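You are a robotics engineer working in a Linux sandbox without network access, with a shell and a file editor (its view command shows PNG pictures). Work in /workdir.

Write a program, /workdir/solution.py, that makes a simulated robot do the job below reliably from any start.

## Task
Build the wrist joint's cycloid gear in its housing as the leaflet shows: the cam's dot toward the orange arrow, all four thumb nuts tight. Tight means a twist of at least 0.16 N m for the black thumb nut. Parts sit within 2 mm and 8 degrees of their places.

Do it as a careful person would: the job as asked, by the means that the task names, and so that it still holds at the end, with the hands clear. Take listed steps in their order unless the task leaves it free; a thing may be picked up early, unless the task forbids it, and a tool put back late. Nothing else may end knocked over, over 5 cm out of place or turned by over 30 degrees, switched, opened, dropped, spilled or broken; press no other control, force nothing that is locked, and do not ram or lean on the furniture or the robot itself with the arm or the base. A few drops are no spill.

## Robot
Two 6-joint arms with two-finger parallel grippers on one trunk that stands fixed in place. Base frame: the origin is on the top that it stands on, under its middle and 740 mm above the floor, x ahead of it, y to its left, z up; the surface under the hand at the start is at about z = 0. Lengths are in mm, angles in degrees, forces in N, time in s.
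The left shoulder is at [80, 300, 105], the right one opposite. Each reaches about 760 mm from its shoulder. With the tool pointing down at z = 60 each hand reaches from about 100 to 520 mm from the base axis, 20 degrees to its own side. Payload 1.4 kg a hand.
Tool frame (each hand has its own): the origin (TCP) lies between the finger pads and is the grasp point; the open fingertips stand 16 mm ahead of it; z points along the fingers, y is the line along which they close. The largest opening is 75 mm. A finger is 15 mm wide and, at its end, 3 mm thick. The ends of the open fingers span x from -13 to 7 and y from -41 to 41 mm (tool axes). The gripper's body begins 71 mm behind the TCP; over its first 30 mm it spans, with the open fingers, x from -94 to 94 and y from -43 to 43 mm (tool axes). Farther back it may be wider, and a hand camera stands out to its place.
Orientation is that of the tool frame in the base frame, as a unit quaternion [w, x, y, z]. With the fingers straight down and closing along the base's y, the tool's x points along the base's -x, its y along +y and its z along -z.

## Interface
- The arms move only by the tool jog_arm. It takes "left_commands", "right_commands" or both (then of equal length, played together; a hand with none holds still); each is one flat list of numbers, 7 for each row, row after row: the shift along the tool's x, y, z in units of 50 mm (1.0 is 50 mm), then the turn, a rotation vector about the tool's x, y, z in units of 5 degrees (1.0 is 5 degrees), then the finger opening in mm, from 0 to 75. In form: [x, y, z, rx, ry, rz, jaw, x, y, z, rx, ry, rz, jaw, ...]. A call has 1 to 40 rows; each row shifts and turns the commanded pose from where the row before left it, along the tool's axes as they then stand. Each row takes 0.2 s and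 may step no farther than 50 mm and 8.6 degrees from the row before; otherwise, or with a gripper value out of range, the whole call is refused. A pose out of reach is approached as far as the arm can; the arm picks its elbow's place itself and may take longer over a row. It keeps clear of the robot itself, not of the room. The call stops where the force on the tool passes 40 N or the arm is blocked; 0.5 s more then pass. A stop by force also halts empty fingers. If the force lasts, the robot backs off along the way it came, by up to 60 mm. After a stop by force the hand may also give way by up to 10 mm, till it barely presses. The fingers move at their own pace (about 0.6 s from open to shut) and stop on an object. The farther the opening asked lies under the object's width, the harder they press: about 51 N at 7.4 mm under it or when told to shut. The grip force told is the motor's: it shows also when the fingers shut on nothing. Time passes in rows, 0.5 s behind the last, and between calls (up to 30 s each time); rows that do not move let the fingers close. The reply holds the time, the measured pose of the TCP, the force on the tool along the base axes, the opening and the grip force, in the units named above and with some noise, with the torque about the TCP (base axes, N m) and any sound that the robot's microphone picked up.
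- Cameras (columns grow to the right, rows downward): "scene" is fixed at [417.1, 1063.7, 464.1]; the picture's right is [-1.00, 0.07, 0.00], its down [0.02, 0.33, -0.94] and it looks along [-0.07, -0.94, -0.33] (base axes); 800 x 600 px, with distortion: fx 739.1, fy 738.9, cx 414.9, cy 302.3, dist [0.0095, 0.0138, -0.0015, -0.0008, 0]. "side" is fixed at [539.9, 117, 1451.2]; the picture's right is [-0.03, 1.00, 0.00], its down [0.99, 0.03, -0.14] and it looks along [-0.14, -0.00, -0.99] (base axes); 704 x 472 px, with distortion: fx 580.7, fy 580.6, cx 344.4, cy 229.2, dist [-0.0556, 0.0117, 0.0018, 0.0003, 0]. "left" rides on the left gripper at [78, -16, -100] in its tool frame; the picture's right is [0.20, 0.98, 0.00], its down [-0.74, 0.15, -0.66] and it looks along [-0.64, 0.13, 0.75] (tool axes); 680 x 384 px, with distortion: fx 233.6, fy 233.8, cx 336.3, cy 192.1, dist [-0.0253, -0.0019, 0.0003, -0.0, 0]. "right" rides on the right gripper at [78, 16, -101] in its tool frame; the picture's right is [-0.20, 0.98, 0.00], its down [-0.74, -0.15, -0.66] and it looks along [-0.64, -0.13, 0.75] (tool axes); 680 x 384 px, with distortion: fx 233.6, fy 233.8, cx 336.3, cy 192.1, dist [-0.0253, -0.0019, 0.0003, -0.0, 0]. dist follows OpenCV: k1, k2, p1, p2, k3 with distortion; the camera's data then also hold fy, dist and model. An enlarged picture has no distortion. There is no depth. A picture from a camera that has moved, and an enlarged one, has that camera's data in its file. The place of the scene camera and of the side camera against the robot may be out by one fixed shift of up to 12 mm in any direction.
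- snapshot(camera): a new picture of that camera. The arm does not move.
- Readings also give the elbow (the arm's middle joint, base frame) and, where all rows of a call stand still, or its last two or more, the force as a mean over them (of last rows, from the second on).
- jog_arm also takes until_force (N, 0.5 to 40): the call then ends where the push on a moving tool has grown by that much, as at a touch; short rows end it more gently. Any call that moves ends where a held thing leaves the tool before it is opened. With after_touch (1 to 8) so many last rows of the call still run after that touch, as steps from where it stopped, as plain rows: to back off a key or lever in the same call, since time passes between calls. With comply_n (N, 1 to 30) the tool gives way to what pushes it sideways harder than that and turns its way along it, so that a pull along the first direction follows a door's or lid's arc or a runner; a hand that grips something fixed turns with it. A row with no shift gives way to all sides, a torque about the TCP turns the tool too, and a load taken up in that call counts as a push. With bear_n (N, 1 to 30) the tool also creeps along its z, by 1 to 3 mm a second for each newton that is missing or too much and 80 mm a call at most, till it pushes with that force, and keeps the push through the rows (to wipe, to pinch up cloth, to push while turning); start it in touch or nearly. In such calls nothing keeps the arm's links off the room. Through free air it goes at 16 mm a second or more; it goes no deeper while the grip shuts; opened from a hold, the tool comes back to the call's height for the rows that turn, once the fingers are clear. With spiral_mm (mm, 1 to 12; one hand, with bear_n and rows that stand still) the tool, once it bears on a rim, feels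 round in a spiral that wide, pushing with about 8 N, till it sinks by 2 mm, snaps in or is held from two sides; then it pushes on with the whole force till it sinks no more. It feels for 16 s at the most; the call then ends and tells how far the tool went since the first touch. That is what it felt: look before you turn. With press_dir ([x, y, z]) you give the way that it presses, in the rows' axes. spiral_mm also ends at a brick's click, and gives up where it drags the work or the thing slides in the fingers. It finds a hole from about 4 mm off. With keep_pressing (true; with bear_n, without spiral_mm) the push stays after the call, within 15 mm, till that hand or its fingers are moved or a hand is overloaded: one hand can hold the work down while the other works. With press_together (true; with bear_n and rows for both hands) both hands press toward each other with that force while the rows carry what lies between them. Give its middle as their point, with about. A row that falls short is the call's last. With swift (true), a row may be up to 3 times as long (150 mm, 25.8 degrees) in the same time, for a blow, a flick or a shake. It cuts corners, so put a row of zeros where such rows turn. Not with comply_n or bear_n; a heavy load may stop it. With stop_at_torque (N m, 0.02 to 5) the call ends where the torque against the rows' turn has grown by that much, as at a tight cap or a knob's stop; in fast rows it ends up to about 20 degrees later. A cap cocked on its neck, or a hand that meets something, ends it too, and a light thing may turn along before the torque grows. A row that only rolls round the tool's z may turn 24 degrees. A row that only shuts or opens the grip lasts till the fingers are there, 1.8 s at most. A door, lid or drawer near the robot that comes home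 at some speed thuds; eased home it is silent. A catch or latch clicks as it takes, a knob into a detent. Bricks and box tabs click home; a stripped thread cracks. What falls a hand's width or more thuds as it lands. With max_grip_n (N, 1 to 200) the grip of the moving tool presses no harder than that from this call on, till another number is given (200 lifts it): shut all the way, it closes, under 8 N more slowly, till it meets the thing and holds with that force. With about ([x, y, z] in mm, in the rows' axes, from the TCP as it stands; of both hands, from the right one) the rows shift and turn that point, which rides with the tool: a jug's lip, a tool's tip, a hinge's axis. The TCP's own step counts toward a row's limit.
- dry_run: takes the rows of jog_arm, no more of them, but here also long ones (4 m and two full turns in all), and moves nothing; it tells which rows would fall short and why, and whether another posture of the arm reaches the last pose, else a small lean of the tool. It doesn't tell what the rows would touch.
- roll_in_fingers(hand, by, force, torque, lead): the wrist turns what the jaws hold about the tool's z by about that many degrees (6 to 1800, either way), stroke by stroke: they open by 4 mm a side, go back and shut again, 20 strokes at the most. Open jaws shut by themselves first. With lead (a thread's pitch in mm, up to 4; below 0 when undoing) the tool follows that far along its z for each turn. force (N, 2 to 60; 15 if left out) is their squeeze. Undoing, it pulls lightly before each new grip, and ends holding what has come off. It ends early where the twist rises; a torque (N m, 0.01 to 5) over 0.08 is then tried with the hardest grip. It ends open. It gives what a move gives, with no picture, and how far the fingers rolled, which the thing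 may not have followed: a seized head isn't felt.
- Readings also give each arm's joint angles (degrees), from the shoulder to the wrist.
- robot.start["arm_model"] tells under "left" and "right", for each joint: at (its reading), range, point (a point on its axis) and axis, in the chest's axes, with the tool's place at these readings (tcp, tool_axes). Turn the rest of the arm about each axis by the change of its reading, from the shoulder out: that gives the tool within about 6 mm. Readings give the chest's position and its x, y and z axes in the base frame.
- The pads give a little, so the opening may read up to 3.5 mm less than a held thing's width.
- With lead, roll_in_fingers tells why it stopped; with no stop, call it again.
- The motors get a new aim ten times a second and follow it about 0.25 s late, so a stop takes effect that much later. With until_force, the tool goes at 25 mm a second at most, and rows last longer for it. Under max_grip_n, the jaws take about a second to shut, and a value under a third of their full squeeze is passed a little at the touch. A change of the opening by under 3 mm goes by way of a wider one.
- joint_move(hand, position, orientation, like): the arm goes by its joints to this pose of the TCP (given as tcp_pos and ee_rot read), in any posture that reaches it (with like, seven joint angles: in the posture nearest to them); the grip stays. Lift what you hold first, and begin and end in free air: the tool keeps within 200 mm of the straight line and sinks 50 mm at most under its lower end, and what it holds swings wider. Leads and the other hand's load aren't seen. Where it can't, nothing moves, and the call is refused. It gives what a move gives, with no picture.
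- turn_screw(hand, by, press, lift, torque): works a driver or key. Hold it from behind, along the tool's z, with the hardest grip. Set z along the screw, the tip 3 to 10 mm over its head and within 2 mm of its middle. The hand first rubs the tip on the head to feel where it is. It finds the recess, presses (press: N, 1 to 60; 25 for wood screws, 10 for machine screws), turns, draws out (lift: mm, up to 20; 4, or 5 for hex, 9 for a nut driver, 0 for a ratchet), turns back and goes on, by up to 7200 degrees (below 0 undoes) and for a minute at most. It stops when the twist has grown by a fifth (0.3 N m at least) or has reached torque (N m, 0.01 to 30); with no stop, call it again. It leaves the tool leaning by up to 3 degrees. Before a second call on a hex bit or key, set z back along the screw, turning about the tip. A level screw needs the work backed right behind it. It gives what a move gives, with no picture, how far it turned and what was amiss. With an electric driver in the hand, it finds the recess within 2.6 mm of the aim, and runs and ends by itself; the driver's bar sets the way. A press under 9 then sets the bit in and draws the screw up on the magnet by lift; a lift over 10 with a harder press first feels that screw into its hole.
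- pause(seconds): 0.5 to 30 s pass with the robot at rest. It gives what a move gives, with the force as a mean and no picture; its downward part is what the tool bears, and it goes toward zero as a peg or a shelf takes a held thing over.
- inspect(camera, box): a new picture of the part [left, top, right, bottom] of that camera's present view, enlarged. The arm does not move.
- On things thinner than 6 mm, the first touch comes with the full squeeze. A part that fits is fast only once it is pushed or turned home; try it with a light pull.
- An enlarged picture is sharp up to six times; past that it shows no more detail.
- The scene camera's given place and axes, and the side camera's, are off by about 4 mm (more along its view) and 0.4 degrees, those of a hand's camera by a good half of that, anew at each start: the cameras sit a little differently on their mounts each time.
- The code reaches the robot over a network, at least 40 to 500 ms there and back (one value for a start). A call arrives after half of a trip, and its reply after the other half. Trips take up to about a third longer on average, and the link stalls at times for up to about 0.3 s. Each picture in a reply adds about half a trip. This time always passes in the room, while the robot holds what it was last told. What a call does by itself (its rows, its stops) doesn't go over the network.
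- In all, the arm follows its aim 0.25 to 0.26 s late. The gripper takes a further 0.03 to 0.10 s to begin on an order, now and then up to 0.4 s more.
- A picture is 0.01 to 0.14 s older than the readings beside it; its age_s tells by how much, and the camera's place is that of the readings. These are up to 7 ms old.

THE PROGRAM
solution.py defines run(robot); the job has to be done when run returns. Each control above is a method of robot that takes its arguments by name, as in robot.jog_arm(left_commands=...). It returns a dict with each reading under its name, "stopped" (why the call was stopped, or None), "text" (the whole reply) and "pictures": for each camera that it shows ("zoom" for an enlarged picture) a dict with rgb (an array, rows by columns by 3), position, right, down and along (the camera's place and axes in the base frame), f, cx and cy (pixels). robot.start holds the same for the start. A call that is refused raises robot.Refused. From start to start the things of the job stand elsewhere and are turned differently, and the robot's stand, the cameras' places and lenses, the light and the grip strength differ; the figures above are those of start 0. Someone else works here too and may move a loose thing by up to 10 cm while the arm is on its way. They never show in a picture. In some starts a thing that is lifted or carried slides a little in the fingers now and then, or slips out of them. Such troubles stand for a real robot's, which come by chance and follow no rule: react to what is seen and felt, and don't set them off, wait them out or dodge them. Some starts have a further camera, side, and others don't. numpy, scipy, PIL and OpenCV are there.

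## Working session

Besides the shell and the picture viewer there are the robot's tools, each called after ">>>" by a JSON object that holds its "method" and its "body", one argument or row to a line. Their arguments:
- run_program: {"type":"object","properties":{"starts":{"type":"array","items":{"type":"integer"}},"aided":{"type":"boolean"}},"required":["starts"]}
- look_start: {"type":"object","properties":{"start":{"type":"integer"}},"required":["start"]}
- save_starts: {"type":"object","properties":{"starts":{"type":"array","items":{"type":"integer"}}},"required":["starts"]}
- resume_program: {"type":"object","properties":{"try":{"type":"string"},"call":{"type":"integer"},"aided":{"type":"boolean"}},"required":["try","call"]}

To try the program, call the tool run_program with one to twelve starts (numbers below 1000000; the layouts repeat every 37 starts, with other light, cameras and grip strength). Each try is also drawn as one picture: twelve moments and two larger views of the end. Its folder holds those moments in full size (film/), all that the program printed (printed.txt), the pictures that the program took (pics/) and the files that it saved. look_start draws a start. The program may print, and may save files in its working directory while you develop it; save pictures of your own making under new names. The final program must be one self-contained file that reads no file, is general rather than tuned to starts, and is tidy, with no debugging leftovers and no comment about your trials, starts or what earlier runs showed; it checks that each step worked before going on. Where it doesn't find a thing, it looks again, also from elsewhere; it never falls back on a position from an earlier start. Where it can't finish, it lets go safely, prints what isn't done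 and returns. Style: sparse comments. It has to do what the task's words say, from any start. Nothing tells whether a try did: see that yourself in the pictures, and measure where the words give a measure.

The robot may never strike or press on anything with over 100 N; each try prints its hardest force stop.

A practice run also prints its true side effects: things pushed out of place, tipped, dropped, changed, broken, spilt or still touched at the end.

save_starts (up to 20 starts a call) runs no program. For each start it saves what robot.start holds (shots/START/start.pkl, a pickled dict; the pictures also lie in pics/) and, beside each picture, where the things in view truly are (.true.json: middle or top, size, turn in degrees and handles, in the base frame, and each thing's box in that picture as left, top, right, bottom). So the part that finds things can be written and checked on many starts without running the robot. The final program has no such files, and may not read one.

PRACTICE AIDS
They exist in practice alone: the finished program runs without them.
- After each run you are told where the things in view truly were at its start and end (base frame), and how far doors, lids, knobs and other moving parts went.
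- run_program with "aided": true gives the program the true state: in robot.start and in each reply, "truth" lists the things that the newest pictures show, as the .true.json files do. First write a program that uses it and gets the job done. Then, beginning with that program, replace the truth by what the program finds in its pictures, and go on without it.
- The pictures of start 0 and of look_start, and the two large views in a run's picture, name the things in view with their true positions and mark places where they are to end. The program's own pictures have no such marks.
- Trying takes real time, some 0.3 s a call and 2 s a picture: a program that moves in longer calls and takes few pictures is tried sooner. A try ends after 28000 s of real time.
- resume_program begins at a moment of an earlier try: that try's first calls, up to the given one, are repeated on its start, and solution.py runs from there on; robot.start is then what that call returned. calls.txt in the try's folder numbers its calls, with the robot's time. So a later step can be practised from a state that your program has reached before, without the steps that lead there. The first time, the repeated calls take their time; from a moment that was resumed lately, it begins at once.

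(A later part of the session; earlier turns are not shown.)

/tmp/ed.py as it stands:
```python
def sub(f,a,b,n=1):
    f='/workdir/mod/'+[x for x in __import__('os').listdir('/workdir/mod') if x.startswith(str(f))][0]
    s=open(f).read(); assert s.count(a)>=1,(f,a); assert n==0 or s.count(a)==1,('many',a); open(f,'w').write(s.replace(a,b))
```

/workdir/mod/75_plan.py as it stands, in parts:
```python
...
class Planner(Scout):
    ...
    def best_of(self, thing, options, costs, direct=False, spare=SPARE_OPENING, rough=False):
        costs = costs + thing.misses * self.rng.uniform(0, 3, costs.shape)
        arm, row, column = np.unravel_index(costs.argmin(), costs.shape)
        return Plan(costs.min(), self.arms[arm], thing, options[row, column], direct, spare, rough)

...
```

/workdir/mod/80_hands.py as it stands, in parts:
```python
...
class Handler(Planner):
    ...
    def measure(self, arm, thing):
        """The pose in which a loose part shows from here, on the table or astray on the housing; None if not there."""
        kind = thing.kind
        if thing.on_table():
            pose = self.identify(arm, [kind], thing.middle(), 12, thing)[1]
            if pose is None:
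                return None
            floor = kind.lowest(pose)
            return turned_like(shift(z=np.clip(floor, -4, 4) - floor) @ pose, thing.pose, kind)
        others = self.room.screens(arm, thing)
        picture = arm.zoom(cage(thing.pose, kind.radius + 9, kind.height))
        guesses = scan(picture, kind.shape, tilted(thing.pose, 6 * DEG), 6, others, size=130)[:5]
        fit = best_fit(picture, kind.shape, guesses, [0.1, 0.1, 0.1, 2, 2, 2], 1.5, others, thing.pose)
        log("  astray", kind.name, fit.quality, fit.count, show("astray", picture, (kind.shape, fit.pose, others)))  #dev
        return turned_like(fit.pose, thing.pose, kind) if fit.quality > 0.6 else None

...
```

```bash
cd /workdir; python3 - <<'E'
import sys; sys.path.insert(0,'/tmp')
from ed import sub
sub(80,"np.clip(floor, -4, 4)","np.clip(floor, -7, 12)")
sub(75,"costs = costs + thing.misses * self.rng.uniform(0, 3, costs.shape)","costs = costs + thing.misses * (self.rng.uniform(0, 3, costs.shape) + self.rng.uniform(0, 3, (2, 1, 1)))")
E
./build.sh; sed -n 250,440p mod/70_eyes.py; cat mod/45_arm.py
```

```text
2454 solution.py
            gaps = inv(housing) @ arm.camera(q, arm.error + 0.01 * step) @ seen
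            J.append(np.c_[Rotation.from_matrix(gaps[:, :3, :3]).as_rotvec() / (0.2 * DEG), gaps[:, :3, 3] / 0.7] * 100)
        J = np.stack(J, -1)
        gain = np.linalg.slogdet(arm.certainty + J.swapaxes(1, 2) @ J)[1] * bool(arm.sightings)
        return q[(gain - 0.5 * norm(q - arm.q, axis=1) + self.rng.normal(0, 0.1, len(q))).argmax()]

    def calibrate(self, arm):
        """Gives the wide pictures taken on the way, each with the joint angles it was taken at."""
        views = []
        for _ in range(14):
            if len(arm.sightings) >= 6:
                log("calib", arm.name, arm.error[:6] / DEG, arm.error[6:9], arm.error[9:12] / DEG, arm.error[12:], "chi", arm.chi)  #dev
                return views
            try:
                self.go(arm, self.telling_view(arm), 35.0)
            except Trouble:
                continue
            if arm.fingertips is None:
                self.find_fingertips(arm)
            span = (60, 35, 25, 16)[len(arm.sightings)] if len(arm.sightings) < 4 else 10
            fit = self.fit_housing(arm, self.room.housing, span)
            if fit:
                self.take_in(arm, fit)
                views.append((arm, arm.q, arm.snapshot()))
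        raise Trouble(f"the {arm.name} arm could not be calibrated")

    def find_leaflet(self, views):
        pictures = []
        for arm, q, picture in views:
            picture.place = arm.camera(q)
            pictures.append(picture)
        others = [(HOUSING_BULK, self.room.housing), *POLE]
        usual = self.room.housing @ LEAFLET_PLACE

        def match(pose):
            total = 0.0
            for picture in pictures:
                _, uv, normals = outline(picture, LEAFLET, pose, others)
                bins = np.rint(np.arctan2(normals[:, 1], normals[:, 0]) / np.pi * 12).astype(int) % 12
                u, v = np.rint(uv / 2 - 0.25).astype(int).T
                total += sum(picture.edge_maps(0.5)[b][y, x] - 0.15 for b, x, y in zip(bins, u, v))
            return total

        pose = usual
        for steps in ([shift(0, y) for y in range(-36, 37, 4)], [shift(x) for x in range(-100, 101, 4)]) * 2:
            pose = max((pose @ step for step in steps), key=match)
        fit = refine(pictures, LEAFLET, pose, [0.01, 0.01, 0.02, 10, 10, 5], 5, others)
        log("leaflet", fit.quality, fit.count, step_of(inv(usual) @ fit.pose) / [DEG, DEG, DEG, 1, 1, 1], show("leaf", pictures[-1], (LEAFLET, fit.pose, others)))  #dev
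        if fit.quality > 0.4:
            self.room.leaflet = fit.pose

    def set_up(self):
        for arm in self.arms:
            arm.move([READY + [-10 * DEG * arm.side, 0, 0, 0, 0, 0], arm.rest])
        first = self.find_housing()
        self.find_leaflet(self.calibrate(first) + self.calibrate(self.arms[first is self.arms[0]]))
        self.cells = apply(self.room.housing, TABLE_CELLS)

    # ---- loose parts

    def identify(self, arm, kinds, spot, span, but=None):
        """Looks closely at a spot of the table; gives the kind and pose of the part that is there."""
        radius, height = max(kind.radius for kind in kinds), max(kind.height for kind in kinds)
        picture = arm.zoom(cage(shift(*spot[:2]), radius + span + 3, height))
        others = self.room.screens(arm, but)
        lying = [(tilt, kind) for kind in kinds if but or kind in self.missing() for tilt in kind.lies]
        best = (0.7, None, None)
        for tilt, kind in [(0, kind) for kind in kinds] + sorted(lying, key=lambda pair: pair[0]):
            if tilt and best[0] > 0.93:
                break
            fit = fit_resting(picture, kind, spot, tilt * DEG, span, others)
            log("  ident", kind.name, tilt, fit.quality, fit.count, fit.pose[:3, 3], yaw_of(fit.pose) / DEG, show(kind.name + "_%d" % tilt, picture, (kind.shape, fit.pose, others)))  #dev
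            if fit.quality - 0.04 * bool(tilt) > best[0] and well_seen(picture, kind, fit):
                if but or stands_out(picture, arm.tone, kind, fit.pose, others):
                    best = (fit.quality, kind, fit.pose)
        return best[1:]

    def notice(self, arm):
        """Takes a wide picture and brings the map up to date with it."""
        picture, room = arm.snapshot(), self.room
        arm.tone = table_tone(picture)
        masks = colours(picture, arm.tone)
        gear = [(HOUSING_BULK, room.housing)] + [(t.kind.shape, t.pose) for t in room.built(COVER) + room.built(FLANGE)]
        grid = pixel_grid(picture, 4)
        spots = picture.on_level(grid.reshape(-1, 2), 6)
        eye = picture.place[:3, 3]
        near = (norm(spots - eye, axis=1) < min(620, 3.2 * eye[2])) & (spots[:, 0] > -220)

        def unhidden_by(screens, margin):
            mask = near.copy()
            mask[near] = unhidden(picture, spots[near], screens)
            mask = cv2.erode(mask.reshape(grid.shape[:2]).astype("u1"), np.ones((margin, margin), "u1"))
            return cv2.resize(mask, (picture.width, picture.height), interpolation=cv2.INTER_NEAREST) > 0

        def share(mask, points):
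            uv = np.rint(picture.project(points)).astype(int)
            shown = picture.inside(uv, 4) & (apply(inv(picture.place), points)[..., 2] > 20)
            return shown & mask[uv[..., 1].clip(0, picture.height - 1), uv[..., 0].clip(0, picture.width - 1)]

        clear = unhidden_by(room.screens(arm, HOUSING, parts=False), 3)
        free, up_to_gear = clear & unhidden_by(gear, 3), clear & unhidden_by(gear, 1)
        self.looks += share(clear, self.cells + 8 * UP) & unhidden(picture, self.cells + 8 * UP, gear)
        self.bare |= share(free & masks["table"], self.cells[:, None] + np.c_[ring_of(4, 9), [0, 16, 0, 16]]).all(1)
        for thing in room.loose():
            kind = thing.kind
            points = np.vstack([cage(thing.pose, kind.radius * part, kind.height * 0.9) for part in (0.3, 0.6, 0.85)])
            if thing.on_table() and share(free & masks["table"], points).mean() > 0.85:
                self.lose(thing)
        for colour in ("gold", "orange", "blue", "red", "black", "white"):
            kinds = [kind for kind in KINDS if kind.colour == colour and len(room.built(kind)) < len(kind.seats)]
            for centre, area, rim in patches(masks[colour] & (up_to_gear if colour in ("gold", "red") else free)):
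                for kind in kinds[:1]:
                    spot = picture.on_level([centre], min(kind.height / 2, 9))[0]
                    ray = apply(inv(picture.place), spot)
                    size = area * ray[2] ** 3 / norm(ray) / picture.f ** 2 / (np.pi * kind.radius ** 2)
                    if 0.07 < size < 3.5 and (masks["table"] & rim).sum() > 0.4 * (free & rim).sum():
                        self.examine(arm, kinds, spot)

    def examine(self, arm, kinds, spot):
        """Looks closely at a patch of colour, unless it is a known part or has twice turned out to be none."""
        colour = kinds[0].colour
        known = any(norm((t.middle() - spot)[:2]) < t.kind.radius * 0.9 + 7 for t in self.room.loose())
        if known or sum(c == colour and norm(s - spot) < 20 for c, s in self.dismissed) > 1:
            return
        kind, pose = self.identify(arm, kinds, spot, 8 + kinds[0].radius * 0.6)
        log("blob", colour, spot, kind and kind.name)  #dev
        if kind:
            self.enter(kind, pose)
        else:
            self.dismissed.append((colour, spot))

    def enter(self, kind, pose):
        """Puts a part on the map, in the stead of any that was thought to be there."""
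        room, new = self.room, Thing(kind, shift(z=-kind.lowest(pose)) @ pose)
        for thing in room.loose():
            if norm((thing.middle() - new.middle())[:2]) < max(kind.radius, thing.kind.radius) * 0.65 + 8:
                room.things.remove(thing)
                if thing.kind is kind:
                    thing.pose, new = turned_like(new.pose, thing.pose, kind), thing
        room.things.append(new)

    def lose(self, thing):
        """Takes a part off the map, and with it what was known of the table round it."""
        log("LOST", thing.kind.name, thing.pose[:3, 3])  #dev
        self.room.things.remove(thing)
        if not thing.on_table() and norm((thing.middle() - self.room.housing[:3, 3])[:2]) < 150:
            self.fallen.append(thing.kind)
        away = norm((self.cells - thing.middle())[:, :2], axis=1)
        self.looks[away < 260] = self.looks[away < 260].clip(None, 0)
        self.looks[away < 130] = -1
        self.bare[away < 260] = False
        self.dismissed = [(colour, spot) for colour, spot in self.dismissed if colour != thing.kind.colour]

    def missing(self):
        return [kind for kind in KINDS if sum(t.kind is kind for t in self.room.things) < len(kind.seats)]

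    def survey(self, done, views):
        """Looks over the table from new places till done() holds."""
        room = self.room
        screens = [(HOUSING_BULK, room.housing)] + [f[:2] for f in room.fixtures()]
        screens += [(t.kind.shape, t.pose) for t in room.built(COVER)]
        worth = np.exp(-((TABLE_CELLS[:, :2] / (520, 330)) ** 4).sum(1)) * (1 + 4 * (abs(TABLE_CELLS[:, :2]).max(1) < 90))
        worth *= np.min([norm(self.cells - arm.foot, axis=1) for arm in self.arms], 0) < 780
        for shape, pose in screens:
            worth[distance_to(shape, apply(inv(pose), self.cells + UP)) < 0] = 0
        for _ in range(views):
            if done():
                return
            wanted = worth * 0.15 ** self.looks
            cells, counts = np.unique(self.rng.choice(len(wanted), 250, p=wanted / wanted.sum()), return_counts=True)
            points, options = self.cells[cells] + 8 * UP, []
            for arm in self.arms:
                q, clear = self.viewpoints(arm, 2500, 26.0)
                eyes = arm.camera(q)[:, :3, 3]
                near = norm(points - eyes[:, None], axis=-1) < 2.6 * eyes[:, 2:].clip(0, 210)
                gain = (near & self.in_view(arm, q, points, 75, screens)) @ counts / (4 + norm(q - arm.q, axis=1))
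                order = np.argsort(-gain)[:60]
                options += [(gain[k], arm, q[k]) for k in order[clear(q[order])][:1]]
            _, arm, q = max(options, key=lambda option: option[0], default=(0, arm, arm.rest))
            try:
                self.go(arm, q)
            except Trouble:
                continue
            self.notice(arm)
            log("survey", arm.name, q / DEG, [k.name for k in self.missing()])  #dev


# ---------------------------------------------------------------- one arm

class Arm:
    """Joint angles are those of the motors; poses are true ones, by way of the calibration."""

    # Doubts about the joints' zeros, the foot's place and the camera's seat.
    DOUBT = np.r_[np.array([3, 2, 3, 4, 4, 3]) * DEG, 12, 12, 12, [0.3 * DEG] * 3, 2.3, 2.3, 3.5]

    def __init__(self, robot, name):
        self.robot, self.name, self.side = robot, name, 1 if name == "left" else -1
        self.foot = np.array([60.0, 300.0 * self.side, 0.0])
        self.read(robot.start)
        self.lens = Picture(robot.start["pictures"][name])
        self.told_mount = inv(self.told) @ self.lens.told
        self.aim, self.jaw = self.told, 75.0
        self.error = np.zeros(15)
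        self.sightings, self.fingertips = [], None
        self.certainty = np.eye(15)
        self.load = self.hold = self.first_hold = None
        self.tone = None
        self.drags = [0.06]  # twists that the joints' friction showed while a nut ran free
        self.rest = np.array([-10 * self.side, -20, 65, 85, 0, 0]) * DEG

    def read(self, reply):
        w, x, y, z = reply[self.name + "_ee_rot"]
        self.told = shift(*reply[self.name + "_tcp_pos"])
        self.told[:3, :3] = Rotation.from_quat([x, y, z, w]).as_matrix()
        angles = np.array(reply[self.name + "_joint angles"], float) * DEG
        rough = (angles[[0, 1, 3, 4, 5, 6]] - [0, 0, 0, 0, np.pi / 2, 0]) * np.where([1, 0, 0, 0, 1, 1], -self.side, 1)
        exact = solve(self.told, self.foot)
        self.q = exact if abs(exact - rough).max() < 0.5 * DEG else rough
        self.width = float(reply[self.name + "_grip_width"])
        self.force = np.array(reply[self.name + "_force"], float)
        self.torque = np.array(reply[self.name + "_torque"], float)
        self.reply = reply  #dev

    def frames(self, q, error=None):
        error = self.error if error is None else error
        return frames(q + error[:6], self.foot + error[6:9])

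    def tool(self, q=None):
        return self.frames(self.q if q is None else q)[..., 6, :, :]

    def mount(self, error=None):
        return self.told_mount @ motion((self.error if error is None else error)[9:])

    def camera(self, q=None, error=None):
        return self.frames(self.q if q is None else q, error)[..., 6, :, :] @ self.mount(error)

    def true_foot(self):
        """Where the foot stands, given that the TCP is read about right in front of it."""
        return self.tool(READY)[:3, 3] - frames(READY, np.zeros(3))[6, :3, 3]

    def true_joints(self, q):
        return solve(self.tool(q), self.true_foot())

    def read_elbow(self, q):
        """The elbow's angle, less a part that is of no use where the readings overstate the reach."""
        overstated = polar(1.0, q[..., 0]) @ (self.true_foot() - self.foot - self.error[6:9])[:2]
        return q[..., 2] - 0.5 * DEG * overstated.clip(0)

    def joints(self, T, spare=0.0):
        """The joint angles for tool poses; NaN where one is out of reach or nearer than spare to a limit."""
        q = solve(T, self.foot + self.error[6:9]) - self.error[:6]
        elbow = np.minimum(self.read_elbow(q), solve(T, self.true_foot())[..., 2])
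        with np.errstate(invalid="ignore"):
            fine = ((q > LOWEST + spare) & (q < HIGHEST - spare)).all(-1) & (elbow > 20 * DEG + 3 * spare)
        return np.where(fine[..., None], q, np.nan)

    def strain(self, q):
        """Grows from zero as the elbow nears straight or the wrist nears the foot's axis; there readings mislead."""
        elbow = np.minimum(self.read_elbow(q), np.nan_to_num(self.true_joints(q)[..., 2]))
        wrist = self.frames(q)[..., 4, :2, 3]
        out = np.minimum(norm(wrist - self.true_foot()[:2], axis=-1), norm(wrist - self.foot[:2], axis=-1))
        return np.maximum((56 * DEG - elbow) / (12 * DEG), (110 - out) / 35).clip(0)

    def swing(self, angles):
        """How the hand moves as the first joint turns."""
        foot = shift(*self.foot + self.error[6:9])
        return foot @ spin(2, angles) @ inv(foot)

    def aimed(self):
        q = solve(self.aim, self.foot)
        return self.q if np.isnan(q).any() else q

    def held_pose(self):
        return self.tool() @ self.hold

    def cargo(self):
        return (self.load.kind.shape, self.hold) if self.load else None

    def holds(self):
        return self.width > self.jaw + 3.3

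    def calibrate(self, housing):
        """Fits the arm's errors to all that its camera has seen of the housing and the fingertips."""
        q = np.array([s[0] for s in self.sightings])
        seen = np.array([s[1] for s in self.sightings])
        whiten = np.array([s[2] for s in self.sightings])

        def misfit(error):
            gaps = inv(housing) @ self.camera(q, error) @ seen
            steps = np.c_[Rotation.from_matrix(gaps[:, :3, :3]).as_rotvec(), gaps[:, :3, 3]]
            rest = [error / self.DOUBT]
            if self.fingertips is not None:
                rest.append(apply(self.mount(error), self.fingertips) / 0.25)
            return np.r_[np.einsum("nij,nj->ni", whiten, steps).ravel(), np.concatenate(rest)]

        for round_ in range(5):
            gaps = misfit(self.error)
            J = np.array([misfit(self.error + step * 1e-4) - gaps for step in np.diag(self.DOUBT)]).T / 1e-4
            weight = np.ones(len(gaps))
            if round_ > 1:
                weight[:6 * len(q)] = np.repeat(1 / (1 + (gaps[:6 * len(q)].reshape(-1, 6) ** 2).sum(1) / 20), 6)
            self.certainty = J.T @ (J * weight[:, None])
            self.error = self.error - self.DOUBT * np.linalg.solve(self.certainty, J.T @ (weight * gaps))
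        self.chi = norm(gaps[:6 * len(q)].reshape(-1, 6), axis=1)  #dev

    def learn(self, fit, housing):
        """Takes in a sighting of the housing from where the arm stands."""
        seen = inv(self.camera()) @ fit.pose
        lever = apply(inv(fit.pose), self.frames(self.q)[4, :3, 3])
        sway = np.r_[np.eye(3), np.cross(lever, np.eye(3)).T] * 0.08 * DEG
        doubt = np.linalg.inv(fit.information + 1e-6 * np.eye(6)) + sway @ sway.T + np.diag([0, 0, 0, 0.1, 0.1, 0.1])
        self.sightings.append((self.q, seen, np.linalg.inv(np.linalg.cholesky(doubt))))
        self.calibrate(housing)

    # ---- pictures

    def picture(self, reply, name):
        picture = Picture(reply["pictures"][name])
        told = picture.told @ inv(self.told_mount)
        q = solve(told, self.foot)
        if abs(q - self.q).max() < 3 * DEG:
            self.told, self.q = told, q
        picture.place = self.camera()
        picture.hand = (hand_shape(self.width - 1.2 * bool(self.load)), inv(self.mount()))
        picture.jaw = self.width - 1.2 * bool(self.load)  #dev
        return picture

    def snapshot(self):
        return self.picture(self.robot.snapshot(camera=self.name), self.name)

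    def zoom(self, points):
        """An enlarged picture that takes in these points."""
        size = np.array([self.lens.width, self.lens.height])
        uv = self.lens.pixels(apply(inv(self.camera()), points)).clip(0, size)
        half = size * np.clip((np.ptp(uv, axis=0) / size).max(), 1 / 6, 1) / 2
        middle = np.clip((uv.min(0) + uv.max(0)) / 2, half, size - half)
        box = np.rint(np.r_[middle - half, middle + half]).astype(int).tolist()
        return self.picture(self.robot.inspect(camera=self.name, box=box), "zoom")

    # ---- moves

    def rows(self, path):
        """The rows that lead the commanded pose through these joint angles, and where they end."""
        poses = np.r_[[self.aim], frames(np.array(path), self.foot)[:, 6]]
        steps = np.array([step_of(T) for T in inv(poses[:-1]) @ poses[1:]])
        rows = np.c_[steps[:, 3:] / 50, steps[:, :3] / DEG / 5, np.full(len(steps), self.jaw)]
        return rows.ravel().tolist(), poses[-1]

    def play(self, path, **options):
        """Runs through joint angles, a row for each."""
        for first in range(0, len(path), 40):
            rows, end = self.rows(path[first:first + 40])
            _before = (self.aimed(), self.q)  #dev
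            try:
                reply = self.robot.jog_arm(**{self.name + "_commands": rows}, **options)
            except self.robot.Refused as refusal:
                raise Trouble(f"a move was refused: {refusal}")
            self.read(reply)
            self.aim = end
            odd(reply); rec(what="move", arm=self.name, before=_before, path=np.array(path[first:first + 40]), q=self.q, force=self.force, torque=self.torque, load=self.load and self.load.kind.name, jaw=self.jaw, width=self.width)  #dev
            if reply["stopped"] or "out of reach" in reply["text"]:
                self.aim_anew(reply)
                raise Trouble(f"the {self.name} arm was stopped: {reply['stopped'] or 'out of reach'}")

    def aim_anew(self, reply):
        """After a call was cut short, sets the commanded pose to a known one."""
        self.aim = self.told
        wanted = shift(z=3) @ self.told
        try:
            self.read(self.robot.joint_move(hand=self.name, position=wanted[:3, 3].tolist(),
                                            orientation=np.roll(Rotation.from_matrix(wanted[:3, :3]).as_quat(), 1).tolist(),
                                            like=list(reply[self.name + "_joint angles"])))
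            self.aim = wanted
            odd(self.reply); log("ANEW", (self.aimed() - self.q) / DEG)  #dev
        except self.robot.Refused as refusal:
            print(f"the {self.name} arm stays as it is: {refusal}")

    def trim_aim(self):
        """In free air, takes up any sideways drift between the commanded pose and the one reckoned."""
        self.aim = shift(*0.5 * (self.told - self.aim)[:2, 3]) @ self.aim

    def paced(self, corners, pace):
        """Joint angles along straight joint moves, at most pace mm a row, with a soft start and end."""
        fine = np.vstack([corners[:1]] + [np.linspace(a, b, 3 + int(abs(b - a).max() / DEG))[1:]
                                          for a, b in zip(corners, corners[1:])])
        T = frames(fine, self.foot)[:, 6]
        turned = Rotation.from_matrix((inv(T[:-1]) @ T[1:])[:, :3, :3]).magnitude()
        cost = np.maximum(norm(np.diff(T[:, :3, 3], axis=0), axis=1), turned / DEG * 5.6) / pace
        # The readings' error may change only slowly, or the true joints fall behind.
        cost = np.fmax(cost, abs(np.diff(self.true_joints(fine) - fine, axis=0)).max(1) / (0.7 * DEG))
        cost = np.maximum(cost, abs(np.diff(fine[:, 2])) / (2 * DEG) * (self.strain(fine)[1:] - 0.7))
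        cost = np.r_[0, np.cumsum(cost + 1e-9)]
        for count in range(1, 999):
            strides = np.minimum(np.minimum(np.arange(count), np.arange(count)[::-1]) * 0.35 + 0.35, 1)
            if strides.sum() >= cost[-1]:
                break
        marks = np.cumsum(strides) / strides.sum() * cost[-1]
        return np.array([np.interp(marks, cost, column) for column in fine.T]).T

    def move(self, corners, pace=45.0):
        self.play(self.paced(np.vstack([self.aimed(), corners]), pace))

    def steer(self, goal, pace=14.0, lead=0.0):
        """Aims the tool straight at a pose."""
        start = self.tool()
        step = step_of(inv(start) @ goal)
        path = self.joints(np.array([start @ motion(step * t) for t in np.linspace(0, 1, 7)[1:]]))
        if np.isnan(path[-1]).any():
            raise Trouble(f"the {self.name} arm cannot reach there")
        self.move(np.clip(path[~np.isnan(path[:, 0])] + lead, LOWEST - DEG, HIGHEST + DEG), pace)
        log("    steer", (goal - start)[:3, 3], "->", (self.tool() - goal)[:3, 3], "lag", (self.aimed() - self.q) / DEG, self.force)  #dev

    def nudge(self, goal, pace=14.0):
        """Steers with the aim as far ahead as the joints now lag."""
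        self.steer(goal, pace, np.clip(self.aimed() - self.q, -2 * DEG, 2 * DEG))

    def settle(self, goal, within=0.5, point=(0, 0, 8)):
        """Nudges the aim till the readings put a point of the tool where the goal has it."""
        wanted = self.joints(goal)
        for _ in range(3):
            miss = apply(goal, point) - apply(self.tool(), point)
            if norm(miss * (1, 1, 0.6)) < within or np.isnan(wanted).any():
                return
            self.move([np.clip(self.aimed() + 0.8 * (wanted - self.q), LOWEST - DEG, HIGHEST + DEG)])
            log("    settle", miss, "->", apply(goal, point) - apply(self.tool(), point))  #dev

    def follow(self, goals):
        for goal in goals:
            self.nudge(goal)
            self.settle(goal, 1.5)
            log("   follow", (self.tool() - goal)[:3, 3], self.force, (self.aimed() - self.q) / DEG)  #dev

    def grip(self, opening, force=200):
        self.jaw = float(np.clip(opening, 0, 75))
        self.play([self.aimed()], max_grip_n=force)
```

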